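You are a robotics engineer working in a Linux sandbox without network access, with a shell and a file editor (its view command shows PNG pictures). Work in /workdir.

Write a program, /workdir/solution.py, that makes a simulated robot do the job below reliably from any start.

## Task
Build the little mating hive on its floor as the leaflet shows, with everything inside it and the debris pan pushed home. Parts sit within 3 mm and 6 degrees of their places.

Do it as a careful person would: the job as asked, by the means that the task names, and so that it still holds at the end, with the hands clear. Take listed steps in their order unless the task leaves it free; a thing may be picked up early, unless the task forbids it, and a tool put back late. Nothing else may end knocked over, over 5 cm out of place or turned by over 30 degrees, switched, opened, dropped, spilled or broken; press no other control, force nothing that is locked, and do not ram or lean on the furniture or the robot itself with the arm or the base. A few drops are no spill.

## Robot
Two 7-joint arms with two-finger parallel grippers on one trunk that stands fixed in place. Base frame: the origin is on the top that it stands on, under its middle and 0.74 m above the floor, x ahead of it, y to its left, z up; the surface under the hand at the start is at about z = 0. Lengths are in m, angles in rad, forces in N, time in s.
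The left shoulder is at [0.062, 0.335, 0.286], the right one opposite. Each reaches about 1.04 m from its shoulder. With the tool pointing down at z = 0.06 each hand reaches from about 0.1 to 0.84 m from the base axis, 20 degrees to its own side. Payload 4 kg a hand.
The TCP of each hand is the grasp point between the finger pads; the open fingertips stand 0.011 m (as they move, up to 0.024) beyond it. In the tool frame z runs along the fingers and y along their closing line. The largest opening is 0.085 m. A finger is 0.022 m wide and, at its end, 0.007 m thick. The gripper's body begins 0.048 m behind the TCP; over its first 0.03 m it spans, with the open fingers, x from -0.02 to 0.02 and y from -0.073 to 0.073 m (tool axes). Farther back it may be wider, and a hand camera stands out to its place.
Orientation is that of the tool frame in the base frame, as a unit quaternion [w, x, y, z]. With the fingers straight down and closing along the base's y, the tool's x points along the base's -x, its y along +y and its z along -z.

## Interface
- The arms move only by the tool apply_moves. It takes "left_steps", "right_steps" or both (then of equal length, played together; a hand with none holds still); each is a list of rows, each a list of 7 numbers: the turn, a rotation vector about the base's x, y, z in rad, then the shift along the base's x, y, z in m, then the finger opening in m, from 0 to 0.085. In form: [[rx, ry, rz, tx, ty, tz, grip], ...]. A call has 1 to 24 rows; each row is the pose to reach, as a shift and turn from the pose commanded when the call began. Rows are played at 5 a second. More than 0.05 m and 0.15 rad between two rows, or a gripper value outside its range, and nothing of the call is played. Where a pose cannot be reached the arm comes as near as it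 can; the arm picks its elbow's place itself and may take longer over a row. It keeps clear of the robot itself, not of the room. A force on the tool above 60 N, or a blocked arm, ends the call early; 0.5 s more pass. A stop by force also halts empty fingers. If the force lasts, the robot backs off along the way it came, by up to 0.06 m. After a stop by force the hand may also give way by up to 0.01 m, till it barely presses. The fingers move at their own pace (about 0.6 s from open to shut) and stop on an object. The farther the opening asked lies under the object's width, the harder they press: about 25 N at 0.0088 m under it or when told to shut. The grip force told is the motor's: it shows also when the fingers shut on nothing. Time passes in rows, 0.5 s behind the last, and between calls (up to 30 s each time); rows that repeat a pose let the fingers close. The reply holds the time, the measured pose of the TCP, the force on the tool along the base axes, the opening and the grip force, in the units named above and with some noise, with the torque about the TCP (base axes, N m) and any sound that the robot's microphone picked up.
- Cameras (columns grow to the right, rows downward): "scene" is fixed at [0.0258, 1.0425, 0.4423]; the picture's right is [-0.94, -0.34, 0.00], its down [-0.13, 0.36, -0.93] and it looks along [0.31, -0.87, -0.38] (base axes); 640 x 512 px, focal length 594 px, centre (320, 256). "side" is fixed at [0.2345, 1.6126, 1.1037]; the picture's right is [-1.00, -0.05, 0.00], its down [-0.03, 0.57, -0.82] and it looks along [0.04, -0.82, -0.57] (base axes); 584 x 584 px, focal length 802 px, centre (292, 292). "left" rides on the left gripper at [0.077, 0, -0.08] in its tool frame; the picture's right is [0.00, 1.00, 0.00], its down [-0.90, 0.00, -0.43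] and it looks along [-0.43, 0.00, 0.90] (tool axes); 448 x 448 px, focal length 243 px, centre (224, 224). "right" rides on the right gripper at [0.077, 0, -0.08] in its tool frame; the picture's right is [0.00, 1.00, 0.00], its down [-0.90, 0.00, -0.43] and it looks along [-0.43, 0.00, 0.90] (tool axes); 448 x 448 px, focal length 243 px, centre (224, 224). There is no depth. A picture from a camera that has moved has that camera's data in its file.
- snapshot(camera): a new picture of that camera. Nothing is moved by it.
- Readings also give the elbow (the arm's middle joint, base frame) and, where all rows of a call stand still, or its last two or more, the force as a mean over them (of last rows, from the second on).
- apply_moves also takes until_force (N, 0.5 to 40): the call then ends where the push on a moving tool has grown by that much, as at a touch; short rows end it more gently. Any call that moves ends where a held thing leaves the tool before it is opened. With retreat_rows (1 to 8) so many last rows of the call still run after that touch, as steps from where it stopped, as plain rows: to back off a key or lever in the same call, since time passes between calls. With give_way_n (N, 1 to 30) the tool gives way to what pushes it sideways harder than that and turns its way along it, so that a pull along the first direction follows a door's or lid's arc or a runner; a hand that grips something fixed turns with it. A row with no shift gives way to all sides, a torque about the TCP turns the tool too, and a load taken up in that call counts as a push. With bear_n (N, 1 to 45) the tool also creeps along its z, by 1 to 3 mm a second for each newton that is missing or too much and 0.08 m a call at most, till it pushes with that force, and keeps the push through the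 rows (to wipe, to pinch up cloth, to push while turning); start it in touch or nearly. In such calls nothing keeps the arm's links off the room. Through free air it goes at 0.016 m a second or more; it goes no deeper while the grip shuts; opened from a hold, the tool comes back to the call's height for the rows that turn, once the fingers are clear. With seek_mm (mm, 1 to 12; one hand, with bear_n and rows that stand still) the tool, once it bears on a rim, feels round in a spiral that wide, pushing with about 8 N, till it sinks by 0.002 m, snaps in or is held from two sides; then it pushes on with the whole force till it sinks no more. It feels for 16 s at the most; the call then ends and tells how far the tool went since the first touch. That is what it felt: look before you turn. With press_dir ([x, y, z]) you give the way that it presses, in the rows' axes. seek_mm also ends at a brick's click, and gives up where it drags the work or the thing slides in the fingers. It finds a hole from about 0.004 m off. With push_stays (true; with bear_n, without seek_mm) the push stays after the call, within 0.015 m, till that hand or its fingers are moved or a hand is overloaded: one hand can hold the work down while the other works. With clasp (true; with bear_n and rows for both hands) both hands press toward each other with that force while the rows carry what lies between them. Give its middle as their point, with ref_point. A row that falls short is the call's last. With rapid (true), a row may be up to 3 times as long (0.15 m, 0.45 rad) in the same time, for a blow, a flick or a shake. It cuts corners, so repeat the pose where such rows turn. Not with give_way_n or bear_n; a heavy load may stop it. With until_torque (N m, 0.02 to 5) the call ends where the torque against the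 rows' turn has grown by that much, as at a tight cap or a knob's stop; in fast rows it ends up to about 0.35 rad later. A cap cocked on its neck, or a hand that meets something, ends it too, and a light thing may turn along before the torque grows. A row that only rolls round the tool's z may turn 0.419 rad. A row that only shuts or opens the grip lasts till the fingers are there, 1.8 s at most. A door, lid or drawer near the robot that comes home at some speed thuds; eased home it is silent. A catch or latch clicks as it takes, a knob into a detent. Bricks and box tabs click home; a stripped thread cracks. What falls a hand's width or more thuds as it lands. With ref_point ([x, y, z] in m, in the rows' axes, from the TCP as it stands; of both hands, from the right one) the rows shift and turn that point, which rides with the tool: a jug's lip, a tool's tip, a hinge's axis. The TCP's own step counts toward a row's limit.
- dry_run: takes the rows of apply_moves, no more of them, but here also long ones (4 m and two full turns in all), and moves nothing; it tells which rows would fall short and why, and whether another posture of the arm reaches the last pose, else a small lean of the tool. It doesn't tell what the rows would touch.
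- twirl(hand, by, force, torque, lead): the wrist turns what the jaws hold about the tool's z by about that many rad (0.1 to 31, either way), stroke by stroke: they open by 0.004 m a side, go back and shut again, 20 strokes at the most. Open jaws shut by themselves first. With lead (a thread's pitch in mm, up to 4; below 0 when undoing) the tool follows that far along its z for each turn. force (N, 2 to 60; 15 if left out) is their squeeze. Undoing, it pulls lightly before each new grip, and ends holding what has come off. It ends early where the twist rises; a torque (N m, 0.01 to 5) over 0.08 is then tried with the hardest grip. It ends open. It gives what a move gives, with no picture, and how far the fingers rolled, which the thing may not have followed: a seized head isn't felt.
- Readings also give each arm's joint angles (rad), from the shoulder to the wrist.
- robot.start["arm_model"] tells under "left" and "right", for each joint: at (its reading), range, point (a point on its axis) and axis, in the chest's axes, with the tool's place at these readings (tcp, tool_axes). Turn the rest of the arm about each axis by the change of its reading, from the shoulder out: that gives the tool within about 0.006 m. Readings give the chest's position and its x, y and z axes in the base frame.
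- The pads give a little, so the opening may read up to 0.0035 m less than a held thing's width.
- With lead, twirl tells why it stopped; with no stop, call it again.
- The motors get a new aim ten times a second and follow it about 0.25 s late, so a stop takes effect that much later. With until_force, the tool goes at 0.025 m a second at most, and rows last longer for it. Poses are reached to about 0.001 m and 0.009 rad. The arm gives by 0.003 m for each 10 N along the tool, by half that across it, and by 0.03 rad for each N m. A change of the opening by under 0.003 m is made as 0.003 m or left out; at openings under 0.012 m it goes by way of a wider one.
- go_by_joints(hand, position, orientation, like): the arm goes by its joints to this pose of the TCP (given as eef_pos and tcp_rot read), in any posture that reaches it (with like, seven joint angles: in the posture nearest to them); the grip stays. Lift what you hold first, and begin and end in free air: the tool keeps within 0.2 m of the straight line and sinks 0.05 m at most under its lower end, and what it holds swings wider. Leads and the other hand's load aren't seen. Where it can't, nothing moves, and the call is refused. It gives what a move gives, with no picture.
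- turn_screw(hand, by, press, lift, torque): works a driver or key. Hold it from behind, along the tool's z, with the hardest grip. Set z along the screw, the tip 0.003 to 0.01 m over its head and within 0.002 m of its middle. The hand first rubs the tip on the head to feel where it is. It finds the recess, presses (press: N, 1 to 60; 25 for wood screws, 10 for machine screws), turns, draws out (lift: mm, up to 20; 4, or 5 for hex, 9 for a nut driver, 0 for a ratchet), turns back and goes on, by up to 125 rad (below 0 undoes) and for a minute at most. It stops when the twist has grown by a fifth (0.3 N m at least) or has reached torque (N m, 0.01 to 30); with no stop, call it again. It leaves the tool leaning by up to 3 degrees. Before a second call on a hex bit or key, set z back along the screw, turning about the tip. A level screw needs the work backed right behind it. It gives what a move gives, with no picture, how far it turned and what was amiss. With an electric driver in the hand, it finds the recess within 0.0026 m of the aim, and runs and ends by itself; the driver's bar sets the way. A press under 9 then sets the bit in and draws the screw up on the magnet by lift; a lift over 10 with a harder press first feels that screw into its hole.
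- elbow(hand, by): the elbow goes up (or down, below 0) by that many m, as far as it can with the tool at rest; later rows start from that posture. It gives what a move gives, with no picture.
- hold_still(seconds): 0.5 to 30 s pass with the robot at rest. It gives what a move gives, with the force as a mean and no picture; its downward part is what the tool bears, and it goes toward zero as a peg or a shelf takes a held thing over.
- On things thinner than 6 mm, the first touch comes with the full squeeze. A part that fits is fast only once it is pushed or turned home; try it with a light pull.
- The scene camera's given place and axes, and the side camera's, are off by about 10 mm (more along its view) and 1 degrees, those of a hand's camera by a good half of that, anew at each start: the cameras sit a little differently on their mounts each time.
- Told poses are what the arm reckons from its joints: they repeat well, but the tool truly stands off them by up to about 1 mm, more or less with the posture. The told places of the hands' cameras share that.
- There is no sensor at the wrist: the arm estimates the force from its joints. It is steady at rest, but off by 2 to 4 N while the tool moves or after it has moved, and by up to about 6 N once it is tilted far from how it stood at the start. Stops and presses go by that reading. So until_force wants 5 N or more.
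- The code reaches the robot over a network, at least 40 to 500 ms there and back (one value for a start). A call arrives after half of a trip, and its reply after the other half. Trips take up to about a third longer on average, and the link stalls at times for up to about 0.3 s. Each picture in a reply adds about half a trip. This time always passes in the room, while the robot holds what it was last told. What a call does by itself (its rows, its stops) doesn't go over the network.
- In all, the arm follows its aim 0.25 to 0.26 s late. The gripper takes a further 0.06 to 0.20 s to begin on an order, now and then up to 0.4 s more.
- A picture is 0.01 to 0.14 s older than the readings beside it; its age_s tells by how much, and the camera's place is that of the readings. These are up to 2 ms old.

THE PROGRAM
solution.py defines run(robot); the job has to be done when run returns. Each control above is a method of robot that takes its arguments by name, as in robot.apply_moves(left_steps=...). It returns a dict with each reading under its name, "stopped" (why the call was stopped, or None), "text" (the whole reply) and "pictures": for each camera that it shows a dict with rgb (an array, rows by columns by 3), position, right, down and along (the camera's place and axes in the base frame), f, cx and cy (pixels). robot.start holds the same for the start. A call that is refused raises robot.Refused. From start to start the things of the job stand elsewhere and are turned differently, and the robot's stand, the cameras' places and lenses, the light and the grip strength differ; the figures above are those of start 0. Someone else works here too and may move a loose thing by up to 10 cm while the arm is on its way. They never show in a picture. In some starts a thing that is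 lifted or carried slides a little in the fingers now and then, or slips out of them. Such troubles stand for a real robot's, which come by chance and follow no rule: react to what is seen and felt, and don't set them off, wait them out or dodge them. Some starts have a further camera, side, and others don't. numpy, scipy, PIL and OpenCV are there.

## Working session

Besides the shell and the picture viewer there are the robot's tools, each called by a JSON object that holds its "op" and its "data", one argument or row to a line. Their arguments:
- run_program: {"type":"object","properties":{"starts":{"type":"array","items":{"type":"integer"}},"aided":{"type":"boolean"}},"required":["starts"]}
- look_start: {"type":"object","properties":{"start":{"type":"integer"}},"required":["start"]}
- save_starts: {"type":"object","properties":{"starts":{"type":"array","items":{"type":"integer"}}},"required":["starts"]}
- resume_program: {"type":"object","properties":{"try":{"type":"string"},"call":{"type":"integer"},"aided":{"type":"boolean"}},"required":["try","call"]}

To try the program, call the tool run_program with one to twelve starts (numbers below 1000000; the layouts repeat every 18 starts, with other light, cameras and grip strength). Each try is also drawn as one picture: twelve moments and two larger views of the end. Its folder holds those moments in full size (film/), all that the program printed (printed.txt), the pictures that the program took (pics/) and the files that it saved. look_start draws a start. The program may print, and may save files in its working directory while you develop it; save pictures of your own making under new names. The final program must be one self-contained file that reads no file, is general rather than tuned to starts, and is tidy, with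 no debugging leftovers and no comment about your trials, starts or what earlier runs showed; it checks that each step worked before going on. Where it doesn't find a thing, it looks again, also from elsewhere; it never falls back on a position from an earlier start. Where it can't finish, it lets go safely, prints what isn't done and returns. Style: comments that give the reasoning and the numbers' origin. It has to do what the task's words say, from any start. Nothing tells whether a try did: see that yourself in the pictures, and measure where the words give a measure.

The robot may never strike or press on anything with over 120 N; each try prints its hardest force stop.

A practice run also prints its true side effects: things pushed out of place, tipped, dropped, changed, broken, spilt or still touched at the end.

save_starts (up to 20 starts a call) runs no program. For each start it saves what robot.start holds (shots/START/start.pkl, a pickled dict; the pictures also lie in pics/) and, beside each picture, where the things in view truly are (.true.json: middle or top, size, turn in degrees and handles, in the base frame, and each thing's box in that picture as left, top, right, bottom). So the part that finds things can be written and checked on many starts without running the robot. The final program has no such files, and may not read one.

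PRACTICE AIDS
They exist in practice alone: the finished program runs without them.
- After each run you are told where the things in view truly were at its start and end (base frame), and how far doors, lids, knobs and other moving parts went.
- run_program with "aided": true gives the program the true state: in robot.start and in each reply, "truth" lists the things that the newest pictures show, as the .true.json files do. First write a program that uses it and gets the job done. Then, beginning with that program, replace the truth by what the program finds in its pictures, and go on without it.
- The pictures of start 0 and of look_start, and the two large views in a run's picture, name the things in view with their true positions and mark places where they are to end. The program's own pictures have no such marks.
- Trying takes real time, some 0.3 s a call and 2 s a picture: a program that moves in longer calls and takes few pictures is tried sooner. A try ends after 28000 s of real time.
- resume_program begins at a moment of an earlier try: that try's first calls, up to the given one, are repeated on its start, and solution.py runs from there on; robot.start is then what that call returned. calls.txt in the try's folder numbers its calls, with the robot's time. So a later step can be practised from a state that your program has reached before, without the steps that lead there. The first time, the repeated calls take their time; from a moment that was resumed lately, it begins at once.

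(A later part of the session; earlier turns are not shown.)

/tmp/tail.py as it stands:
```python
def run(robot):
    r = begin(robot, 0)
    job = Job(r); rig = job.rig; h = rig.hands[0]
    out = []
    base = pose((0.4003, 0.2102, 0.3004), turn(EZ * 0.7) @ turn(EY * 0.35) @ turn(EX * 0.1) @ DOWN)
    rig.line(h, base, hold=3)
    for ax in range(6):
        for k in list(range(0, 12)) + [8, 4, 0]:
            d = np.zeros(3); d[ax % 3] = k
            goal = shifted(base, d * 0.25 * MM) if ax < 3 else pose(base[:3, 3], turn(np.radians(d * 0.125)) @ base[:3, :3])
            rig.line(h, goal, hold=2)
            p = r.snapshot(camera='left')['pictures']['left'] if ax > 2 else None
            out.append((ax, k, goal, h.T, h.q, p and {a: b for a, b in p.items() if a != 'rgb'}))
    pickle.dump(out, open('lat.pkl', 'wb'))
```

```bash
cd /workdir && sed -n 300,560p src/i_job.py; cat dev/tail.py dev/hook.py dev/mk.sh dev/n.sh
```

```text
        # A part that has slid toward the fingertips is put back and gripped afresh.
        slide = np.linalg.norm(carry(part.at @ inverse(gripped), np.zeros(3)))
        NOTE("lifted", slide * 1000, np.degrees(apart(part.at, gripped)[1]))
        if slide > 6 * MM and self.origin:
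            self.insert(hand, self.origin)
            raise Trouble(f"the {part.name} slid in the jaws")

    def held_fit(self, hand, step):
        """The best way to bring what the hand holds, as it lies there, to the step's seat."""
        grasp = hand.grasp_as_it_is()
        return givings(self.rig, hand, hand.load, self.ways(step), [grasp]).get(grasp)

    def let_go(self, hand, opening, carrier):
        """Open the jaws and go straight up; the part stays on the carrier (None: the table)."""
        part, hand.load = hand.load, None
        part.fix_to(carrier)
        self.rig.jaws(hand, opening)
        start = hand.aim
        self.rig.line(hand, shifted(start, EZ * 0.03), 0.008)
        self.rig.line(hand, shifted(start, EZ * 0.08))

    # ---- Fitting a part ----

    def insert(self, hand, step):
        """Bring the held part into the step's seat and let go of it."""
        rig, part, host = self.rig, hand.load, self.host(step)
        plan = self.held_fit(hand, step)
        if plan is None:
            raise Trouble(f"the {part.name} can't be brought there as it is held")
        end, mouth, hover, *free = inverse(host.T) @ plan.way
        planned, corners = plan.way[0] @ inverse(part.at), step.leading_points(plan.way[0], host)
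        # The pan would drag the floor along if it rubbed, so it is let go a third of the way in.
        sideways = step.out[2] == 0
        full = 35 * MM if sideways else (mouth - end)[:3, 3] @ step.out
        # A part that is to touch down is sent 1.5 mm too far.  The first 6 mm show whether it enters.
        deepest = full + 1.5 * MM * (step.drop == 0)
        first = min(deepest, 6 * MM)

        def tool(at, depth=0.0):
            return host.T @ shifted(at, -depth * step.out) @ inverse(part.at)

        def depth():
            """How far the hindmost of the leading corners has come past the mouth."""
            return ((carry(mouth, corners) - carry(inverse(host.T) @ part.T, corners)) @ step.out).min()

        def gauge(twice=False):
            views = self.pictures(hand)
            if twice and self.witness:
                self.call_witness(hand, step, plan, anew=True)
                views += self.pictures(None)
            self.measure(views, part, host)

        self.witness = None
        rig.make_way(hand, plan.postures)
        rig.travel(hand, plan.postures[-1])
        if host is not GROUND:
            self.call_witness(hand, step, plan)
        gauge()
        if np.any(np.greater(apart(tool(end), planned), (10 * MM, 0.12))):
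            raise Trouble(f"the way for the {part.name} has to be planned anew")
        try:
            for at in (*free[::-1], hover):
                if rig.line(hand, tool(at), until_force=8):
                    raise Trouble(f"the {part.name} met something on its way")
            for attempt in range(10):
                # The broad parts hide their seats from the holder's camera.
                gauge(twice=part.shape in (PAN, CROWN, ROOF) or attempt % 2)
                # The pictures may be off by a few tenths of a millimetre, which is all the
                # play that the grooves have: so further tries scatter ever more widely.
                scatter = self.dice.normal(0, 0.3 * MM * attempt ** 0.5, 3) * (1 - abs(step.out))
                rig.home_in(hand, tool(shifted(hover, scatter)), carry(part.at, corners), host.T[:3, :3] @ step.out)
                NOTE("lined up", attempt, inverse(host.T) @ part.T)
                stopped = rig.line(hand, shifted(hand.aim, (tool(mouth, first) - tool(hover))[:3, 3]), MM, until_force=6)
                # A part that lands on a rim may turn in the jaws, or push the floor away, unfelt.
                if host is not GROUND:
                    gauge()
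                NOTE("entered", bool(stopped), depth() * 1000, hand.force)
                if depth() > min(full, first) - 2 * MM:
                    break
                rig.line(hand, tool(hover), 4 * MM)
            else:
                raise Trouble(f"the {part.name} won't go in")
            for attempt in range(3 * (deepest > first)):
                if depth() < full - 8 * MM:
                    rig.line(hand, tool(mouth, full - 4 * MM), until_force=10)
                if depth() > full - 8 * MM:
                    rig.line(hand, tool(mouth, deepest), MM, until_force=7)
                NOTE("seated", depth() * 1000, inverse(host.T) @ part.T, hand.force)
                if sideways or depth() < full - 2 * MM:
                    gauge()
                if depth() > full - (10 if sideways else 2) * MM:
                    break
                rig.line(hand, tool(mouth, depth() - 3 * MM), 2 * MM)
            else:
                if deepest > first:
                    raise Trouble(f"the {part.name} sticks")
        except Trouble:
            for at in [hover] * int(depth() > -4 * MM) + free:
                rig.line(hand, tool(at))
            raise
        self.let_go(hand, plan.opening, None if host is GROUND or sideways else host.on or host)
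        # The part has sunk from where it was let go to its seat's level.
        part.T = shifted(part.T, EZ * ((host.T @ step.seat - part.T)[2, 3] - 3 * MM * sideways))

    def in_slot(self, step):
        """Whether the pan lies in line with its slot, with its nose inside."""
        at = inverse(self.floor.T) @ self.world.pan.T
        x, y, _ = (at - step.seat)[:3, 3]
        return abs(x) < 5 * MM and abs(yaw_of(at)) < 0.1 and -106 * MM < y < 5 * MM

    def push_home(self, step):
        """Push the pan by its knob to the back of the slot, where the floor gives way by a few mm; tells the hand."""
        rig, pan = self.rig, self.world.pan
        start = shifted(step.seat, EY * ((inverse(self.floor.T) @ pan.T - step.seat)[1, 3] - 3 * MM))
        places = np.array([step.seat, start, shifted(start, 0.06 * EZ)])
        options = [(plan, grasp, hand) for hand in rig.hands
                   for grasp, plan in fits(rig, hand, pan, self.floor.T @ places, PUSHES, [(0, 0)]).items()]
        if not options:
            raise Trouble("no hand reaches the debris pan's knob")
        plan, grasp, hand = min(options, key=lambda option: option[0].cost + np.linalg.norm((option[0].postures[-1] - option[2].q) * LEVERS))
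        NOTE("PUSH", hand.name, grasp.tool[:3, 3] * 1000, plan.cost)
        self.witness, expected = None if self.witness is hand else self.witness, pan.T
        rig.make_way(hand, plan.postures)
        rig.travel(hand, plan.postures[-1])
        self.seen_near(self.pictures(hand), pan, self.floor)
        if not self.in_slot(step) or apart(pan.T, expected)[0] > 4 * MM:
            raise Trouble("the debris pan isn't where it was let go")
        rig.jaws(hand, grasp.width)
        home, behind, _ = self.floor.T @ places @ grasp.tool
        inward = self.floor.T[:3, 1]
        try:
            if rig.line(hand, behind, until_force=7):
                raise Trouble("the hand met something on its way to the debris pan")
            rig.line(hand, shifted(home, 7 * MM * inward), 3 * MM, until_force=12)
            pan.on, pan.at = self.floor, step.seat
            rig.line(hand, shifted(hand.aim, -10 * MM * inward))
        finally:
            rig.line(hand, shifted(hand.aim, 0.08 * EZ))
            rig.jaws(hand, WIDE)
        return hand

    def seen_near(self, views, part, host):
        """Measure a part that has been let go; if it doesn't show where it should, it has to be looked for."""
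        found = self.measure(views, part, host)
        if found.length > 60 and found.score < 0.35:
            part.fix_to(None)
            self.world.forget(part)
            raise Trouble(f"the {part.name} isn't where it was let go")

    def check(self, hand, part, step):
        """See that the part, just let go, lies in its seat."""
        host = self.host(step)
        self.seen_near(self.pictures(hand), part, host)
        distance, angle = min((apart(inverse(host.T) @ part.T, seat) for seat in step.seats), key=lambda found: found[1])
        NOTE("CHECK", part.name, distance * 1000, np.degrees(angle))
        # The job allows 3 mm and 6 degrees.  The candy has only to lie in the feeder.
        if part.shape is not CANDY and (distance > 2.7 * MM or angle > 0.08 and part.shape is not CELL):
            raise Trouble(f"the {part.name} sits {distance / MM:.1f} mm and {math.degrees(angle):.0f} degrees off its place")

    # ---- The whole ----

    def holder(self):
        return next((hand for hand in self.rig.hands if hand.load), None)

    def detour(self, part, takes, step):
        """A free place on the table from which the part can go on to the step's seat, with the transfer there."""
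        rig, best, least = self.rig, (None, None), np.inf
        others = [thing for thing in self.world.scene if thing is not part and thing.on is not part]
        poses, costs = free_places(rig, part, part.shape.balls[:30], others, 0.05, 8)
        for spot in spread_out(poses, costs, 12):
            first = best_transfer(rig, part, self.ways(set_down(part, spot)), takes)
            second = first and best_transfer(rig, part, self.ways(step), self.takes(part, spot))
            if second and first.cost + second.cost < least:
                best, least = (set_down(part, spot), first), first.cost + second.cost
        return best

    def fetch(self, step):
        """Take a part that can go into the step's seat; tells the hand."""
        # One that sits badly in the hive comes before its spare twins.
        parts = self.unplaced(step.shape)
        parts = [part for part in parts if part.on is self.floor] or parts
        takes = {part: self.takes(part) for part in parts}
        options = [(best_transfer(self.rig, part, self.ways(step), takes[part]), part) for part in parts]
        transfer, part = min(options, key=lambda option: option[0].cost if option[0] else np.inf)
        if part.shape in STABLE and (transfer is None or transfer.cost > 12):
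            transfer = self.detour(part, takes[part], step)[1] or transfer
        if transfer is None:
            raise Trouble(f"no hand can bring the {part.name} to its place")
        self.take(part, transfer)
        return transfer.hand

    def put_aside(self, hand, step):
        """Set the held part where it can be taken afresh for the step."""
        part, aside = hand.load, None
        if part.shape in STABLE:
            aside = self.detour(part, {hand: {hand.grasp_as_it_is(): Fit(None, hand.q[None], 0, 0)}}, step)[0]
        if not (aside or self.origin):
            raise Trouble(f"there is nowhere to put the {part.name}")
        self.insert(hand, aside or self.origin)
        self.locate(hand, part)

    def persist(self, action, *arguments):
        """Try a step again after each trouble, up to TRIES times."""
        for _ in range(TRIES):
            try:
                self.recover()
                return action(*arguments)
            except Trouble as trouble:
                last = trouble
                NOTE("TROUBLE", trouble)
        raise last

    def recover(self):
        """Look for what has been lost from the jaws or from sight."""
        world, hand = self.world, self.holder()
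        if hand and not hand.holds():
            part, hand.load = hand.load, None
            part.fix_to(None)
            world.forget(part)
        lost = [thing for thing in world.things if thing.on is None and thing not in world.scene and thing is not world.stand]
        if lost:
            self.search(lost, [], near=(lost[0].middle(), 0.25))

    def deliver(self, step):
        """Bring a part to the step's seat; tells the hand and the part."""
        hand = self.holder() or self.fetch(step)
        part = hand.load
        if self.held_fit(hand, step) is None:
            self.put_aside(hand, step)
            raise Trouble(f"the {part.name} has to be taken afresh")
        self.insert(hand, step)
        return hand, part

    def move_floor(self, site):
        self.locate(*self.deliver(set_down(self.floor, site)))

    def place(self, step):
        if step.shape is not PAN:
            hand, part = self.deliver(step)
        else:
            if self.holder() or not self.in_slot(step):
                self.deliver(step)
            hand, part = self.push_home(step), self.world.pan
        self.check(hand, part, step)
        self.built.append(part)
def run(robot):
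    cfg = eval(open('/workdir/dev/cfg.txt').read())
    resumed = robot.start.get('time_s', 0) > 0
    r = begin(robot, cfg['call'] if resumed else 0)
    try:
        if resumed:
            job = load_job('/workdir/runs/%s/ck_%d.pkl' % (cfg['try'], cfg['call']), r)
            for h in job.rig.hands: h.read(robot.start)
        else:
            job = Job(r); job.survey(); job.sited = False
            for t in job.world.scene: NOTE('is', t.name, t.T)
            for h in job.rig.hands: NOTE(h.name, h.camera.error * 1000)
            checkpoint(job, 'survey')
        if not job.sited:
            site = job.choose_site()
            if site is not None: job.persist(job.move_floor, site)
            job.sited = True; checkpoint(job, 'site')
        for step in STEPS[len(job.built):cfg.get('upto', 15)]:
            job.persist(job.place, step); checkpoint(job, 'after ' + job.built[-1].name)
        print('DONE', len(job.built))
    except Exception as e:
        NOTE(traceback.format_exc()); print('FAILED', e)

# ======== development hooks (not part of the final program) ========
import pickle, time, os, sys, io, traceback
np.set_printoptions(precision=4, suppress=True, linewidth=200)
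_F = None
def NOTE(*a):
    def f(x):
        if isinstance(x, np.ndarray) and x.shape == (4, 4): return '<%.1f %.1f %.1f yaw %.2f tilt %.2f>' % (*(x[:3, 3] * 1000), np.degrees(yaw_of(x)), np.degrees(np.arccos(min(1, abs(x[2, 2])))))
        if isinstance(x, (float, np.floating)): return '%.3g' % x
        return str(x)
    if _F: _F.write('[%d] ' % _R.n + ' '.join(f(x) for x in a) + '\n'); _F.flush()
class Rec:
    def __init__(s, r, n=0):
        s.r = r; s.start = r.start; s.Refused = r.Refused; s.n = n; s.truth = {}; s.f = open('rec.pkl', 'wb')
        s.dump(('start', {}, {k: v for k, v in r.start.items() if k != 'pictures'}))
    def dump(s, x):
        if s.f: pickle.dump(x, s.f); s.f.flush()
    def __getattr__(s, name):
        def call(**kw):
            s.n += 1
            try: rep = getattr(s.r, name)(**kw)
            except s.Refused as e:
                s.dump((name, kw, str(e))); NOTE('REFUSED', name, e); raise
            s.dump((name, kw, {**rep, 'pictures': {c: {k: v for k, v in p.items() if k != 'rgb'} for c, p in rep.get('pictures', {}).items()}}))
            if rep.get('stopped'): NOTE('stopped', name, rep['stopped'])
            if 'truth' in rep: s.truth = rep['truth']
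            s.last = rep
            return rep
        return call
_SHAPES = {k: v for k, v in list(globals().items()) if isinstance(v, Shape)}
def save_job(job, name):
    class P(pickle.Pickler):
        def persistent_id(s, o):
            if isinstance(o, Rec): return 'robot'
            if isinstance(o, Shape):
                for k, v in _SHAPES.items():
                    if v is o: return k
            if isinstance(o, type) and globals().get(o.__name__) is o: return o.__name__
    with open(name, 'wb') as f: P(f).dump(job)
def load_job(name, robot):
    class U(pickle.Unpickler):
        def persistent_load(s, k): return robot if k == 'robot' else globals()[k]
    return U(open(name, 'rb')).load()
def checkpoint(job, tag):
    NOTE('CHECKPOINT', tag, 'cpu %.0f' % time.process_time(), 'wall %.0f' % (time.time() - _T0)); save_job(job, 'ck_%d.pkl' % _R.n)
def begin(robot, n=0):
    global _F, _R, _T0
    _F = open('notes.txt', 'w'); _R = Rec(robot, n); _T0 = time.time()
    return _R
def _wrap():
    m, p, l = Job.measure, Rig.picture, Job.locate
    def picture(s, hand):
        v = p(s, hand); v.n = _R.n; return v
    def measure(s, views, part, host=GROUND):
        if _F: save_job((s, [v.n for v in views], part, None if host is GROUND else host), 'm_%d.pkl' % _R.n)
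        return m(s, views, part, host)
    def locate(s, hand, part):
        if _F: save_job((s, [_R.n + 2], part, None), 'l_%d.pkl' % (_R.n + 2))
        return l(s, hand, part)
    Job.measure, Rig.picture, Job.locate = measure, picture, locate
_wrap()
#!/bin/bash
# usage: mk.sh tail.py  -> solution.py = src + hooks + tail
cd /workdir; cat src/*.py dev/hook.py "$@" > solution.py; python3 -m py_compile solution.py && wc -l solution.py
#!/bin/bash
# usage: n.sh run [from-call] [to-call]
awk -v a=${2:-43} -v b=${3:-99999} '{n=substr($1,2)+0} n>=a && n<=b' /workdir/runs/$1/notes.txt | grep -v "confirm\|home_in\|^\[[0-9]*\] is " | sed 's/np.float64//g; s/np.int64//g; s/the commanded pose now.*//; s/the force on the tool changed by as much as was asked/force/' | python3 -c "
import sys,re
for l in sys.stdin: print(re.sub(r' +',' ',re.sub(r'(\d\.\d\d)\d+',r'\1',l.rstrip()))[:230])"
```

```bash
cd /workdir && cat dev/off.py dev/pics.py dev/tr.py; cat /tmp/a.py; dev/n.sh 018_start17 | head -120
```

```text
"""offline helpers on top of the src modules"""
import sys,glob,pickle,time,os
os.environ['OMP_NUM_THREADS']='1'
for f in sorted(glob.glob('/workdir/src/*.py')): exec(compile(open(f).read(),f,'exec'))
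sys.path.insert(0,'/workdir/dev')
from layouts import things as true_things
np.set_printoptions(precision=4,suppress=True,linewidth=200)
SH={'hive floor':(FLOOR,(16.5,0)),'debris pan':(PAN,(0,13.5)),'notched side wall':(SIDE_WALL,(0,0)),'entrance wall':(ENTRANCE_WALL,(0,0)),'end wall':(END_WALL,(0,0)),'wax frame':(FRAME,(0,0)),'queen excluder':(EXCLUDER,(0,0)),'feeder':(FEEDER,(0,0)),'bee candy':(CANDY,(0,0)),'crown board':(CROWN,(0,0)),'queen cell':(CELL,(0,0)),'entrance block':(BLOCK,(0,0)),'hive roof':(ROOF,(0,0))}
def from_truth(ts):
    out=[]
    for t in ts:
        sh,o=SH[t['name']]; z=t['foot_top_z'][0]
        out.append(Thing(t['name'],sh,flat(*t['centre'][:2],np.radians(t['yaw']),z)@pose((o[0]*MM,o[1]*MM,0))))
    return out
def overlay(v,scene,sc=2,box=None,mask=True,only=None):
    im=cv2.resize(v.rgb,None,fx=sc,fy=sc,interpolation=cv2.INTER_CUBIC); im=(255*(im/255.)**0.75).astype(np.uint8)
    if mask:
        m=cv2.resize((v.robot<9).astype(np.uint8),None,fx=sc,fy=sc,interpolation=cv2.INTER_NEAREST)
        im[(m-cv2.erode(m,np.ones((3,3))))>0]=(255,0,255)
    for t in (only or scene):
        e=v.edges_of(t,scene); p=v.pixels(carry(inverse(v.T)@t.T,e[:,:3]))
        for q in p: cv2.circle(im,tuple(int(round(x)) for x in (q+.5)*sc-.5),0 if sc<3 else 1,(0,255,255),-1)
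    if box: im=im[box[1]*sc:box[3]*sc,box[0]*sc:box[2]*sc]
    return im
def save(ims,cols=2,name='/tmp/s.png'):
    h=max(i.shape[0] for i in ims); w=max(i.shape[1] for i in ims); rows=(len(ims)+cols-1)//cols
    W=np.zeros((rows*(h+4),cols*(w+4),3),np.uint8)
    for k,i in enumerate(ims): y,x=(k//cols)*(h+4),(k%cols)*(w+4); W[y:y+i.shape[0],x:x+i.shape[1]]=i
    cv2.imwrite(name,W[...,::-1])
def old_views(path,layout,cams=None):
    st=pickle.load(open(f'/workdir/shots/{layout}/start.pkl','rb')); arms={h:Arm(st,h) for h in HANDS}
    cams=cams or {h:Camera() for h in HANDS}; out=[]
    for l in pickle.load(open(path,'rb')):
        balls=np.vstack([POLE_BALLS]+[arms[h].balls(np.array(l['last'][h+'_joint angles']),l['last'][h+'_finger_gap'])[0] for h in HANDS])
        v=View(l['pic'],cams[l['hand']],balls); v.tag=l['tag']; v.hand=l['hand']; v.truth=l.get('truth'); v.tool=pose(*l['pose']); out.append(v)
    return out,cams
def groups():
    wr=Thing('wall rack',WALL_RACK,np.eye(4)); fr=Thing('frame rack',FRAME_RACK,np.eye(4))
    return wr,fr
class FakeRobot:
    class Refused(Exception): pass
    def __init__(s,st): s.start=st
ROOMS={}
def true_world(L):
    W=World(); tr=from_truth(true_things(L)); used=[]
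    for t in W.things:
        c=[x for x in tr if x.shape is t.shape and x not in used]
        if c and t.on is None: t.T=c[0].T
    W.wall_rack.T=[x for x in tr if x.shape is ENTRANCE_WALL][0].T@flat(0,.066,z=-.008)
    W.frame_rack.T=[x for x in tr if x.shape is EXCLUDER][0].T@flat(-.069,0,z=-.008)
    W.scene=[t for t in W.things if t not in (W.table,W.stand,W.room,W.leaflet)]
    if os.path.exists('/workdir/dev/rooms.pkl'):
        r=pickle.load(open('/workdir/dev/rooms.pkl','rb')).get(L)
        if r is not None:
            W.room.T=r[0]; W.scene+=[W.room,W.leaflet]
            if r[1] is not None: W.stand.T=r[1]; W.scene.append(W.stand)
    return W,Rig(FakeRobot(pickle.load(open(f'/workdir/shots/{L}/start.pkl','rb'))),W)
class KinRobot:
    """kinematics only"""
    class Refused(Exception): pass
    def __init__(s,st):
        s.start=st; s.arms={h:Arm(st,h) for h in HANDS}; s.q={h:np.array(st[h+'_joint angles']) for h in HANDS}; s.gap={h:.085 for h in HANDS}; s.n=0; s.t=0; s.log=[]; s.width=lambda h:0
    def rep(s):
        r={'stopped':None}; s.n+=1
        for h in HANDS:
            T=s.arms[h].tool(s.q[h]); x,y,z,w=Rotation.from_matrix(T[:3,:3]).as_quat()
            r.update({h+'_eef_pos':T[:3,3].tolist(),h+'_tcp_rot':[w,x,y,z],h+'_joint angles':s.q[h].tolist(),h+'_finger_gap':s.gap[h],h+'_ft_force':[0,0,0],h+'_grasp_force':0})
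        return r
    def hold_still(s,seconds): s.t+=seconds; return s.rep()
    def go_by_joints(s,hand,position,orientation,like):
        s.t+=abs(s.q[hand]-like).max()/0.33; s.q[hand]=np.array(like); return s.rep()
    def apply_moves(s,left_steps=None,right_steps=None,**kw):
        for h,rows in zip(HANDS,(left_steps,right_steps)):
            if rows:
                T0=s.arms[h].tool(s.q[h]); s.t+=len(rows)/5+.5
                for r in rows:
                    g=pose(T0[:3,3]+r[3:6],turn(r[:3])@T0[:3,:3]); q,ok=s.arms[h].settle(s.q[h][None],g[None],10)
                    s.q[h]=q[0].clip(s.arms[h].low,s.arms[h].high); s.gap[h]=max(r[6],s.width(h))
        return s.rep()
def records(run):
    f=open(f'/workdir/runs/{run}/rec.pkl','rb'); out=[]
    while True:
        try: out.append(pickle.load(f))
        except EOFError: return out
def rec_views(run,cams=None):
    R=records(run); st=R[0][2]; arms={h:Arm(st,h) for h in HANDS}; cams=cams or {h:Camera() for h in HANDS}; out=[]; last=st
    files=[f for f in sorted(glob.glob(f'/workdir/runs/{run}/pics/*.png')) if '/000_' not in f]
    for n,(name,kw,rep) in enumerate(R):
        if name=='snapshot':
            h=kw['camera']
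            balls=np.vstack([POLE_BALLS]+[arms[k].balls(np.array(last[k+'_joint angles']),min(.085,last[k+'_finger_gap']))[0] for k in HANDS])
            pic=dict(rep['pictures'][h]); pic['rgb']=cv2.imread(files[len(out)])[...,::-1].copy()
            v=View(pic,cams[h],balls); v.hand=h; v.n=n; v.truth=rep.get('truth'); out.append(v)
            w,x,y,z=last[h+'_tcp_rot']; v.tool=pose(last[h+'_eef_pos'],Rotation.from_quat([x,y,z,w]).as_matrix())
        elif isinstance(rep,dict): last=rep
    return out,cams
def load_ck(run,n=None):
    fs=sorted(glob.glob(f'/workdir/runs/{run}/ck_*.pkl'),key=lambda f:int(f.split('_')[-1][:-4]))
    f=fs[-1] if n is None else f'/workdir/runs/{run}/ck_{n}.pkl'
    class U(pickle.Unpickler):
        def persistent_load(s,k): return None if k=='robot' else globals()[k]
    return U(open(f,'rb')).load()

import json
def pic_views(run,cams):
    out=[]
    for f in sorted(glob.glob(f'/workdir/runs/{run}/pics/*.png')):
        if '/000_' in f: continue
        p=json.load(open(f[:-3]+'json')); p['rgb']=cv2.imread(f)[...,::-1].copy(); h=f[:-4].split('_')[-1]
        T=pose(p['position'],np.array([p['right'],p['down'],p['along']]).T)@inverse(MOUNT)
        v=View(p,cams[h],placed(T,np.vstack([HAND_BALLS,finger_balls(.085)]))); v.hand=h; out.append(v)
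    return out
def rectify(v,T,u,w,ur,wr,sc=16,gamma=.6,grid=5):
    """plane through T's origin spanned by local axes u,w; ranges in mm"""
    a=np.arange(ur[0],ur[1],1/sc); b=np.arange(wr[1],wr[0],-1/sc)
    P=(a[None,:,None]*np.array(u)+b[:,None,None]*np.array(w))*MM
    im=look_up(v.rgb,v.pixels(carry(inverse(v.T)@T,P)),True).astype(float); im=(255*(im/np.percentile(im,97)).clip(0,1)**gamma).astype(np.uint8).copy()
    for x in range(int(np.ceil(ur[0])),ur[1]):
        p=int((x-ur[0])*sc); cv2.line(im,(p,0),(p,12 if x%grid==0 else 5),(0,255,255),1)
        if x%grid==0: cv2.putText(im,str(x),(p-8,24),0,.4,(0,255,255),1)
    for z in range(int(np.ceil(wr[0])),wr[1]):
        p=int((wr[1]-z)*sc); cv2.line(im,(0,p),(12 if z%grid==0 else 5,p),(0,255,255),1); cv2.line(im,(im.shape[1]-6,p),(im.shape[1],p),(0,255,255),1)
        if z%grid==0: cv2.putText(im,str(z),(14,p+4),0,.4,(0,255,255),1)
    return im
def first_call(run):
    return sum(1 for l in open(f'/workdir/runs/{run}/calls.txt') if l[0].isdigit())-(len(records(run))-1)
def loadp(f):
    class U(pickle.Unpickler):
        def persistent_load(s,k): return None if k=='robot' else globals()[k]
    return U(open(f,'rb')).load()
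def moment(run,n,kind='m'):
    """job, views, part, host just before the measure at call n"""
    job,ns,part,host=loadp(f'/workdir/runs/{run}/{kind}_{n}.pkl'); cams={h.name:h.camera for h in job.rig.hands}
    R=records(run); n0=first_call(run); files=[f for f in sorted(glob.glob(f'/workdir/runs/{run}/pics/*.png')) if '/000_' not in f]
    snaps=[i+n0 for i,r in enumerate(R) if r[0]=='snapshot']; files=files[-len(snaps):]; V=[]
    for k in ns:
        name,kw,rep=R[k-n0]; h=kw['camera']; last=R[k-n0-1][2]
        balls=np.vstack([POLE_BALLS]+[x.arm.balls(np.array(last[x.name+'_joint angles']),min(.085,last[x.name+'_finger_gap']))[0] for x in job.rig.hands])
        pic=dict(rep['pictures'][h]); pic['rgb']=cv2.imread(files[snaps.index(k)])[...,::-1].copy()
        v=View(pic,cams[h],balls); v.hand=h; v.n=k; v.truth=rep.get('truth'); V.append(v)
    return job,V,part,host or GROUND
def fmt(x):
    if isinstance(x,np.ndarray) and x.shape==(4,4): return '<%.1f %.1f %.1f r %.2f %.2f %.2f>'%(*(x[:3,3]*1000),*np.degrees(turn_of(x)))
    if isinstance(x,(float,np.floating)): return '%.3g'%x
    if isinstance(x,(tuple,list,np.ndarray)): return '['+' '.join(fmt(y) for y in x)+']'
    return str(x)
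def show(*tags):
    globals()['NOTE']=lambda *a: print(' '.join(fmt(x) for x in a)) if a[0].strip() in tags else None
def around(v,scene,things,sc=4,half=80,at=None,**k):
    p=v.pixels(carry(inverse(v.T),things[0].middle() if at is None else at)).astype(int).clip(half,448-half)
    return overlay(v,scene,sc,box=(p[0]-half,p[1]-half,p[0]+half,p[1]+half),only=things,**k)
"""usage: pics.py run n1 n2 ... [-z x0,y0,x1,y1] [-s scale]  (call numbers of snapshots)"""
import sys,glob,cv2,numpy as np,pickle
a=sys.argv[1:]; run=a.pop(0); box=None; sc=1; cols=3
for k in ('-z','-s','-c'):
    if k in a:
        i=a.index(k); v=a[i+1]; del a[i:i+2]
        if k=='-z': box=eval(v)
        elif k=='-s': sc=float(v)
        else: cols=int(v)
files=[f for f in sorted(glob.glob(f'/workdir/runs/{run}/pics/*.png')) if '/000_' not in f]
ns=[int(l.split()[0]) for l in open(f'/workdir/runs/{run}/calls.txt') if 'snapshot' in l][-len(files):]
ims=[]
for n in map(int,a):
    k=int(np.argmin(abs(np.array(ns)-n))); im=cv2.imread(files[k])
    if box: im=im[box[1]:box[3],box[0]:box[2]]
    im=cv2.resize(im,None,fx=sc,fy=sc,interpolation=cv2.INTER_CUBIC); im=(255*(im/255.)**0.75).astype(np.uint8)
    cv2.putText(im,str(ns[k]),(4,16),0,.55,(255,255,255),1); ims.append(im)
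h,w=ims[0].shape[:2]; cols=min(cols,len(ims)); W=np.zeros((-(-len(ims)//cols)*(h+3),cols*(w+3),3),np.uint8)
for k,i in enumerate(ims): W[k//cols*(h+3):k//cols*(h+3)+h,k%cols*(w+3):k%cols*(w+3)+w]=i
cv2.imwrite('/tmp/s.png',W)
"""usage: tr.py run from to name : true pose of a part in the floor's frame, per call"""
exec(open('/workdir/dev/off.py').read())
run,a,b,name=sys.argv[1],int(sys.argv[2]),int(sys.argv[3]),sys.argv[4]
R=records(run); n0=int(open(f'/workdir/runs/{run}/notes.txt').readline().split(']')[0][1:]) if False else 0
tot=sum(1 for l in open(f'/workdir/runs/{run}/calls.txt') if l[0].isdigit()); n0=tot-(len(R)-1)
last=None
for i,(n,kw,r) in enumerate(R):
    if a<=i+n0<=b and isinstance(r,dict) and 'truth' in r:
        ts=[t for t in r['truth'] if t['name']=='hive floor' or name in t['name']]; th=from_truth(ts)
        F=[x for x in th if x.shape is FLOOR]
        if not F: continue
        F=F[0].T; o='floor %.1f %.1f %.0f'%(*F[:2,3]*1000,np.degrees(yaw_of(F)))
        for x,t in zip(th,ts):
            if x.shape is not FLOOR:
                M=inverse(F)@x.T
                if np.abs(M[:2,3]).max()<.2: o+=' | %.1f %.1f foot %.0f yaw %.0f tilt %s'%(*M[:3,3]*1000,np.degrees(yaw_of(M)),t['tilt'])
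        if o!=last: print(i+n0,n[:8],o)
        last=o
exec(open('/workdir/dev/off.py').read())
show('measure')
job,V,part,host=moment('018_start4',75); W=job.world; hand=job.holder()
print(fmt(hand.grasp.tool),fmt(part.at@hand.grasp.tool),[ (h.name,fmt(h.camera.error*1000)) for h in job.rig.hands])
job.measure(V,part,host); print([fmt(v.slip*1000) for v in V]); print([t for t in V[0].truth if 'pan' in t['name']])
ims=[overlay(V[0],W.scene,3,box=(60,220,390,448),only=[part,W.floor])]+[around(v,W.scene,[part,W.floor],5,75,mask=False) for v in V[1:]]
save(ims,3)
[52] gap 16 of 16
[56] measure debris pan <488.8 167.2 152.0 yaw 172.58 tilt 0.42> in hand [-0.56 -0.06 -1.84] base [0. 0. 0.] [ 0.52 0.52 0.74 376. ] [0. 0. 0. 0.] [(0.52)]
[56] lifted 2.21 0.23
[61] witness [-137.75 -115.77 330.18]
[65] measure debris pan <-2.1 -133.8 50.0 yaw 0.00 tilt 0.63> in hand [-1.12 0.72 -0.15] base [ 1.57 1.25 -0.22] [ 0.67 0.67 0.92 1642. ] [ 0.72 0.72 0.88 5204. ] [(0.59), (0.75)]
[73] witness [-216.64 -309.22 137.10]
[75] measure debris pan <2.0 -124.1 1.6 yaw 0.20 tilt 0.78> in hand [-1.21 -0.24 2.75] base [-0.32 -1.21 0.26] [ 0.63 0.63 0.87 2528. ] [ 0.72 0.72 0.78 10100. ] [(0.45), (0.73), (0.76)]
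[82] lined up 0 <1.0 -125.6 5.3 yaw 0.21 tilt 0.17>
[87] measure debris pan <1.0 -117.5 5.7 yaw 0.29 tilt 0.51> in hand [0.68 0.28 0.22] base [-1.83 0.34 -0.19] [ 0.61 0.61 0.76 1222. ] [ 0.71 0.71 0.60 4750. ] [(0.47), (0.79)]
[87] entered False 3.61 [-0.8 1.7 -2.2]
[95] witness [ 19.87 23.34 225.82]
[97] measure debris pan <0.6 -125.1 5.3 yaw -0.29 tilt 0.49> in hand [ 1.39 -0.46 -0.47] base [ 1.21 -0.45 0.09] [ 0.69 0.69 0.88 2314. ] [ 0.74 0.74 0.90 10416. ] [(0.52), (0.79), (0.78)]
[104] lined up 1 <0.7 -125.7 5.8 yaw 0.16 tilt 0.43>
[109] measure debris pan <0.8 -118.2 4.6 yaw 0.09 tilt 1.05> in hand [1.35 0.04 0.71] base [-0.97 0.01 0.03] [ 0.67 0.67 0.90 1278. ] [ 0.74 0.74 0.94 5564. ] [(0.54), (0.8)]
[109] entered False 3.15 [ 2.3 3.3 -0.9]
[117] witness [-214.56 -311.41 135.63]
[119] measure debris pan <-0.1 -125.1 4.9 yaw 0.06 tilt 0.12> in hand [-0.91 0.05 0.24] base [-0.15 0.40 -0.06] [ 0.70 0.70 0.89 2364. ] [ 0.74 0.74 0.91 10404. ] [(0.54), (0.79), (0.78)]
[126] lined up 2 <-0.4 -125.5 4.8 yaw 0.06 tilt 0.12>
[131] measure debris pan <-0.8 -123.4 5.0 yaw 0.42 tilt 0.58> in hand [0.33 0.32 0.09] base [-6.11 3.35 -0.01] [ 0.65 0.65 0.74 1372. ] [ 0.72 0.72 0.61 4762. ] [(0.53), (0.83)]
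[131] entered False -2.44 [ 1.3 1.4 -0.7]
[138] witness [-30.85 13.99 226.22]
[140] measure debris pan <1.4 -124.9 4.9 yaw -0.31 tilt 0.23> in hand [-0.06 0.19 0.34] base [ 0.09 -1.28 0.06] [ 0.69 0.69 0.88 2394. ] [ 0.73 0.73 0.91 10142. ] [(0.52), (0.77), (0.79)]
[147] lined up 3 <-1.1 -125.9 4.8 yaw 0.05 tilt 0.37>
[152] measure debris pan <-0.4 -116.2 5.1 yaw 0.09 tilt 0.41> in hand [-0.59 -0.21 0.66] base [ 0.46 -0.67 0.09] [ 0.68 0.68 0.90 1280. ] [ 0.71 0.71 0.94 5358. ] [(0.56), (0.8)]
[152] entered False 5.11 [ 0.5 2. -0.2]
[154] seated 34.9 <0.8 -86.5 5.4 yaw 0.08 tilt 0.22> [ 0.6 3.4 -2.8]
[158] measure debris pan <-0.0 -88.5 6.0 yaw 0.07 tilt 0.93> in hand [ 1.98 0.43 -0.66] base [ 0.16 0.02 -0.16] [ 0.69 0.69 0.92 1086. ] [ 0.17 0.17 0.70 5428. ] [(0.58), (0.79)]
[160] TROUBLE the floor isn't where it was
[160] TROUBLE not found: floor
[160] TROUBLE not found: floor
[160] TROUBLE not found: floor
[160] Traceback (most recent call last):
```

View /tmp/s.png

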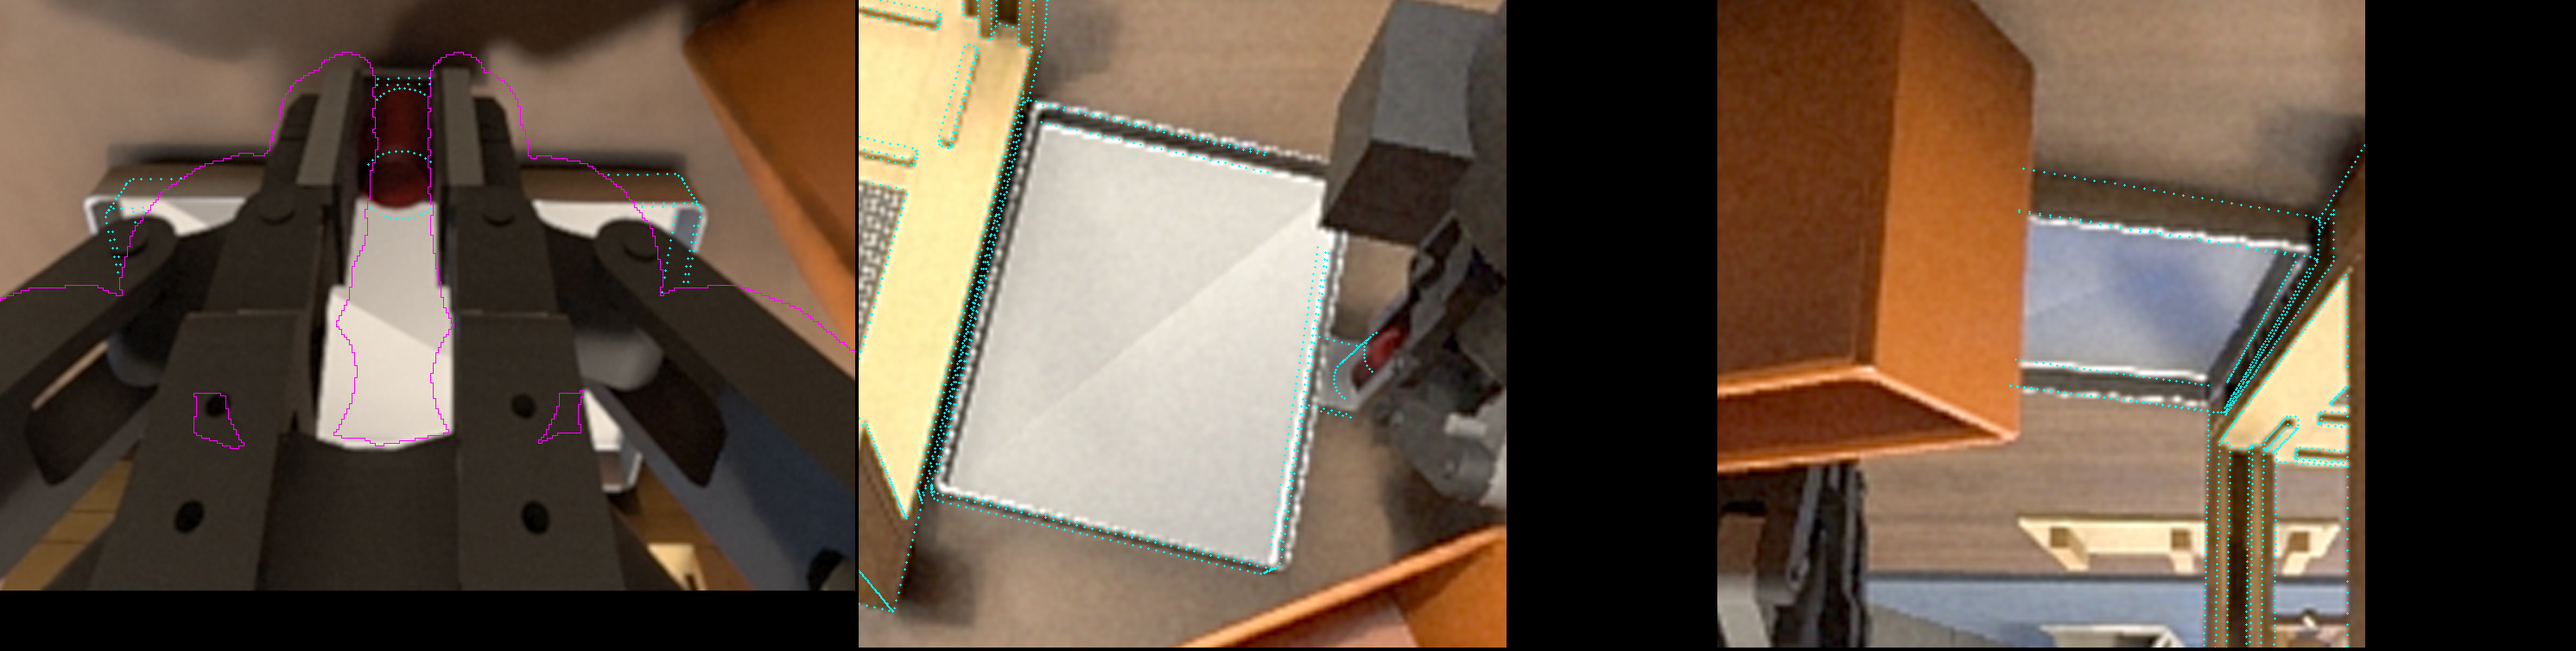

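```bash
cd /workdir && python3 /tmp/a.py; python3 dev/tr.py 018_start4 43 130 pan | head -40; dev/n.sh 018_start1 | head -40; python3 dev/tr.py 018_start1 43 200 pan | head -40
```

```text
<0.0 -78.5 32.9 r 127.28 -127.28 0.00> <0.3 0.6 -2.6 r -0.07 -0.57 0.34> [('left', '[9.9 -8.39 -4.35 3.76 -2.65 0.925]'), ('right', '[3.46 8.23 -7.83 4.21 5.15 -6.3]')]
measure debris pan <0.1 -123.2 3.7 r 3.27 -0.33 1.15> in hand [-3.31 0.876 1.86] base [-0.891 0.885 0.0565] [0.516 0.516 0.808 2.18e+03] [0.751 0.751 0.676 9.2e+03] [0.27 0.72 0.54]
['[0.37 -0.115 0.576 -0.243 -0.402 0.125]', '[-0.448 -0.182 -0.0176 0.0696 0.0378 0.648]', '[-0.32 -0.415 -2.56 0.307 0.427 -0.255]']
[{'name': 'debris pan', 'centre': [0.461, -0.054, 0.016], 'size': [0.139, 0.137, 0.028], 'yaw': -13.0, 'tilt': 1, 'foot_top_z': [0.002, 0.031]}]
43 go_by_jo floor 491.1 82.3 -13 | 156.1 -181.6 foot 0 yaw 133 tilt 0
52 apply_mo floor 491.1 82.3 -13 | 156.3 -182.6 foot 0 yaw 133 tilt 0
53 apply_mo floor 491.1 82.3 -13 | 156.3 -182.6 foot 35 yaw 133 tilt 0
54 apply_mo floor 491.1 82.3 -13 | 156.3 -182.6 foot 150 yaw 133 tilt 0
55 hold_sti floor 491.1 82.3 -13 | 157.3 -182.3 foot 150 yaw 133 tilt 0
59 go_by_jo floor 491.1 82.3 -13
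60 go_by_jo floor 491.1 82.3 -13 | -0.5 -135.7 foot 42 yaw 0 tilt 3
61 go_by_jo floor 491.1 82.3 -13 | -0.3 -136.7 foot 42 yaw 0 tilt 3
67 apply_mo floor 491.1 82.3 -13 | 1.7 -136.3 foot 47 yaw 0 tilt 0
68 apply_mo floor 491.1 82.3 -13 | 1.4 -126.1 foot 2 yaw 0 tilt 1
73 go_by_jo floor 491.1 82.3 -13 | 1.4 -126.1 foot 1 yaw 0 tilt 1
76 apply_mo floor 491.1 82.3 -13 | 1.3 -128.2 foot 0 yaw -2 tilt 4
77 apply_mo floor 492.0 85.0 -14 | 2.8 -121.8 foot 0 yaw 0 tilt 4
82 apply_mo floor 492.0 85.0 -14 | -0.8 -127.9 foot 5 yaw 0 tilt 0
83 hold_sti floor 492.0 85.0 -14 | 0.1 -127.7 foot 5 yaw 0 tilt 0
84 snapshot floor 492.0 85.0 -14 | -0.8 -127.9 foot 4 yaw 0 tilt 0
85 hold_sti floor 492.0 85.0 -14 | -0.8 -127.9 foot 5 yaw 0 tilt 0
91 apply_mo floor 492.0 85.0 -14 | -0.6 -133.0 foot 0 yaw 0 tilt 2
97 apply_mo floor 492.0 85.0 -14 | 0.1 -131.8 foot 0 yaw 0 tilt 0
98 apply_mo floor 492.0 85.0 -14 | -0.6 -128.9 foot 0 yaw 0 tilt 0
103 apply_mo floor 492.0 85.0 -14 | -2.5 -129.4 foot 0 yaw 0 tilt 0
105 snapshot floor 492.0 85.0 -14 | -2.8 -128.4 foot 0 yaw 0 tilt 0
112 apply_mo floor 492.0 85.0 -14 | -1.8 -128.2 foot 0 yaw 0 tilt 0
113 apply_mo floor 492.0 85.0 -14 | -0.8 -127.9 foot 0 yaw 0 tilt 0
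114 apply_mo floor 492.0 85.0 -14 | 0.4 -128.6 foot 0 yaw 0 tilt 0
115 apply_mo floor 492.0 85.0 -14 | 0.4 -128.6 foot 1 yaw 0 tilt 0
116 apply_mo floor 492.0 85.0 -14 | 0.1 -127.7 foot 2 yaw 0 tilt 0
117 apply_mo floor 492.0 85.0 -14 | -0.8 -127.9 foot 2 yaw 0 tilt 0
119 apply_mo floor 492.0 88.0 -14 | 0.9 -122.3 foot 2 yaw 0 tilt 0
124 apply_mo floor 492.0 88.0 -14 | -1.3 -126.0 foot 1 yaw 0 tilt 0
[43] left [ 1.71 -0.46 1.57 -4.29 0.09 -0.19]
[43] right [ 7.23 -1.39 8.62 -2.45 -0.24 -6.63]
[43] CHECKPOINT survey cpu 36 wall 172
[43] site here <242.3 106.5 0.5 yaw 87.01 tilt 0.11> 7.38 1473
[43] CHECKPOINT site cpu 48 wall 186
[43] TAKE debris pan left lean 0 [ 0. -78.5 32.92] open 40 cost 0.26
[53] gap 15.9 of 16
[57] measure debris pan <460.9 320.9 152.1 yaw -95.37 tilt 0.20> in hand [-1.22 -0.19 -1.48] base [0. 0. 0.] [ 0.65 0.65 0.70 788. ] [0. 0. 0. 0.] [(0.66)]
[57] lifted 2.2 0.41
[59] witness [-280.10 -85.36 214.71]
[63] measure debris pan <-3.6 -136.6 46.8 yaw 0.21 tilt 1.50> in hand [0.81 0.24 3.52] base [-1.17 3.44 0.18] [ 0.57 0.57 0.83 2126. ] [ 0.72 0.72 0.68 4624. ] [(0.55), (0.73)]
[70] witness [-150.82 -358.71 136.07]
[72] measure debris pan <2.9 -125.3 3.2 yaw -0.22 tilt 1.83> in hand [-1.00 0.36 1.94] base [ 0.70 -2.36 -0.21] [ 0.70 0.70 0.88 2886. ] [ 0.72 0.72 0.71 6874. ] [(0.7), (0.73), (0.77)]
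[77] lined up 0 <0.3 -125.1 5.2 yaw 0.23 tilt 0.25>
[82] measure debris pan <0.2 -120.8 4.9 yaw -0.12 tilt 0.24> in hand [-0.00 -0.27 -0.02] base [-5.08 0.10 -0.19] [ 0.71 0.71 0.80 1576. ] [ 0.72 0.72 0.74 2120. ] [(0.71), (0.73)]
[82] entered False 0.52 [-0.4 0.9 0.6]
[89] witness [-78.45 45.71 330.04]
[91] measure debris pan <0.5 -124.2 4.8 yaw -0.07 tilt 0.43> in hand [-0.45 -0.08 0.38] base [ 1.82 -0.59 0.01 ] [ 0.72 0.72 0.87 2548. ] [ 0.76 0.76 0.93 7386. ] [(0.71), (0.75), (0.86)]
[98] lined up 1 <-0.1 -125.7 5.1 yaw -0.17 tilt 0.45>
[103] measure debris pan <-0.3 -118.2 6.3 yaw 0.06 tilt 1.23> in hand [ 0.04 -0.45 -0.36 ] base [-1.11 -0.42 -0.24] [ 0.76 0.76 0.88 1740. ] [ 0.76 0.76 0.93 5092. ] [(0.76), (0.82)]
[103] entered False 3.19 [ 1.7 -0.5 0.5]
[111] witness [-148.53 -362.62 136.10]
[113] measure debris pan <0.0 -125.6 4.5 yaw 0.02 tilt 0.41> in hand [0.34 0.33 0.69] base [-0.19 0.47 0.16] [ 0.72 0.72 0.78 2708. ] [ 0.76 0.76 0.92 7344. ] [(0.72), (0.82), (0.7)]
[120] lined up 2 <1.2 -125.7 4.0 yaw -0.01 tilt 0.46>
[125] measure debris pan <0.8 -125.7 4.3 yaw 0.15 tilt 0.60> in hand [-0.40 -0.05 -0.13] base [-9.44 0.39 -0.09] [ 0.75 0.75 0.89 1566. ] [ 0.73 0.73 0.73 2080. ] [(0.75), (0.78)]
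[125] entered False -4.42 [ 0.6 -0.2 -0.1]
[132] witness [-119.65 100.09 282.49]
[134] measure debris pan <-0.3 -124.6 3.9 yaw 0.14 tilt 0.20> in hand [-0.14 -0.37 0.42] base [ 1.61 -0.26 0.01] [ 0.75 0.75 0.86 2262. ] [ 0.75 0.75 0.81 7196. ] [(0.75), (0.78), (0.82)]
[141] lined up 3 <-0.7 -126.0 5.1 yaw 0.16 tilt 0.29>
[146] measure debris pan <-0.8 -123.3 5.5 yaw 0.10 tilt 0.41> in hand [ 0.05 -0.38 -0.16] base [-7.77 0.57 -0.19] [ 0.69 0.69 0.85 1514. ] [ 0.76 0.76 0.88 5030. ] [(0.69), (0.81)]
[146] entered False -2.04 [-1.4 0.3 -0.6]
[154] witness [-148.35 -377.79 136.75]
[156] measure debris pan <1.2 -126.5 3.8 yaw -0.12 tilt 0.52> in hand [-0.62 0.62 1.16] base [-0.69 -0.09 0.23] [ 0.70 0.70 0.84 2358. ] [ 0.75 0.75 0.88 7208. ] [(0.7), (0.78), (0.71)]
[163] lined up 4 <-2.1 -126.2 4.7 yaw -0.12 tilt 0.26>
[168] measure debris pan <-1.6 -125.0 3.8 yaw -0.06 tilt 0.80> in hand [0.26 0.19 0.57] base [-9.43 0.57 0.05] [ 0.71 0.71 0.89 1622. ] [ 0.73 0.73 0.71 1972. ] [(0.71), (0.76)]
[168] entered False -3.56 [ 1.3 1.5 -0.6]
[176] witness [ -6.42 42.82 330.01]
[178] measure debris pan <0.0 -124.7 4.5 yaw -0.04 tilt 0.54> in hand [-0.25 -0.26 0.45] base [0.92 0.07 0.05] [ 0.70 0.70 0.89 2544. ] [ 0.68 0.68 0.80 7138. ] [(0.69), (0.72), (0.83)]
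[182] lined up 5 <-0.6 -126.2 5.1 yaw -0.14 tilt 0.21>
[187] measure debris pan <-0.4 -123.3 5.0 yaw -0.27 tilt 1.01> in hand [ 0.16 -0.14 0.26] base [-7.33 -0.20 -0.13] [ 0.70 0.70 0.86 1696. ] [ 0.68 0.68 0.95 5066. ] [(0.69), (0.87)]
43 snapshot floor 243.9 106.5 87
58 go_by_jo floor 243.9 106.5 87 | 0.2 -132.8 foot 40 yaw -0 tilt 4
59 go_by_jo floor 243.9 106.5 87 | 0.2 -132.8 foot 39 yaw -0 tilt 4
64 apply_mo floor 243.9 106.5 87 | 5.2 -132.6 foot 44 yaw -0 tilt 3
65 apply_mo floor 243.9 106.5 87 | 4.6 -121.6 foot 0 yaw -0 tilt 3
66 hold_sti floor 243.9 106.5 87 | 4.6 -121.6 foot 0 yaw -0 tilt 2
73 apply_mo floor 243.9 106.5 87 | 1.7 -122.7 foot 3 yaw -0 tilt 1
74 apply_mo floor 243.9 106.5 87 | 0.4 -122.8 foot 4 yaw 1 tilt 0
76 apply_mo floor 243.9 106.5 87 | 1.4 -121.7 foot 3 yaw 1 tilt 0
77 apply_mo floor 243.9 106.5 87 | 1.4 -121.7 foot 3 yaw 1 tilt 1
78 apply_mo floor 240.9 106.5 87 | 2.3 -116.7 foot 3 yaw -0 tilt 1
79 hold_sti floor 239.9 106.5 87 | 2.3 -116.7 foot 3 yaw -0 tilt 1
81 hold_sti floor 239.9 106.5 87 | 2.3 -116.7 foot 3 yaw -0 tilt 0
83 apply_mo floor 239.9 106.5 87 | 1.6 -121.7 foot 3 yaw -0 tilt 0
86 hold_sti floor 239.9 106.5 87 | 1.6 -121.7 foot 3 yaw -0 tilt 1
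89 go_by_jo floor 239.9 106.5 87 | 1.6 -121.7 foot 3 yaw -0 tilt 0
90 hold_sti floor 239.9 106.5 87 | 1.6 -121.7 foot 3 yaw -0 tilt 1
91 snapshot floor 239.9 106.5 87 | 1.6 -121.7 foot 3 yaw -0 tilt 0
92 apply_mo floor 239.9 106.5 87 | 1.7 -122.7 foot 4 yaw -0 tilt 1
96 apply_mo floor 239.9 106.5 87 | 0.7 -123.8 foot 4 yaw -0 tilt 1
97 apply_mo floor 239.9 106.5 87 | 1.7 -122.7 foot 3 yaw -0 tilt 1
99 apply_mo floor 237.9 106.5 87 | 1.3 -116.7 foot 3 yaw -0 tilt 1
104 apply_mo floor 237.9 106.5 87 | 1.8 -124.7 foot 3 yaw -0 tilt 0
114 apply_mo floor 237.9 106.5 87 | 1.7 -123.7 foot 3 yaw -0 tilt 1
116 apply_mo floor 237.9 106.5 87 | 2.7 -123.7 foot 3 yaw -0 tilt 1
117 apply_mo floor 237.9 106.5 87 | 2.7 -123.7 foot 4 yaw -0 tilt 0
118 apply_mo floor 237.9 106.5 87 | 1.8 -124.7 foot 3 yaw -0 tilt 0
119 apply_mo floor 237.9 106.5 87 | 1.7 -123.7 foot 3 yaw -0 tilt 0
120 apply_mo floor 237.9 106.5 87 | 2.8 -124.7 foot 2 yaw -0 tilt 1
121 apply_mo floor 230.9 106.5 87 | 2.6 -121.7 foot 1 yaw -0 tilt 1
126 apply_mo floor 230.9 106.5 87 | 1.6 -121.7 foot 2 yaw -0 tilt 1
132 go_by_jo floor 230.9 106.5 87 | 1.6 -121.7 foot 1 yaw -0 tilt 1
135 apply_mo floor 230.9 106.5 87 | 1.7 -123.7 foot 2 yaw -0 tilt 1
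137 apply_mo floor 230.9 106.5 87 | 1.7 -123.7 foot 3 yaw -0 tilt 1
138 apply_mo floor 230.9 106.5 87 | 1.7 -123.7 foot 3 yaw -0 tilt 0
140 apply_mo floor 230.9 106.5 87 | 1.7 -123.7 foot 2 yaw -0 tilt 0
142 apply_mo floor 221.9 106.5 87 | 2.6 -121.7 foot 2 yaw -0 tilt 1
147 apply_mo floor 221.9 106.5 87 | 3.7 -123.6 foot 1 yaw -0 tilt 1
157 apply_mo floor 221.9 106.5 87 | 1.7 -122.7 foot 1 yaw -0 tilt 1
158 apply_mo floor 221.9 106.5 87 | 1.7 -122.7 foot 2 yaw -0 tilt 1
```

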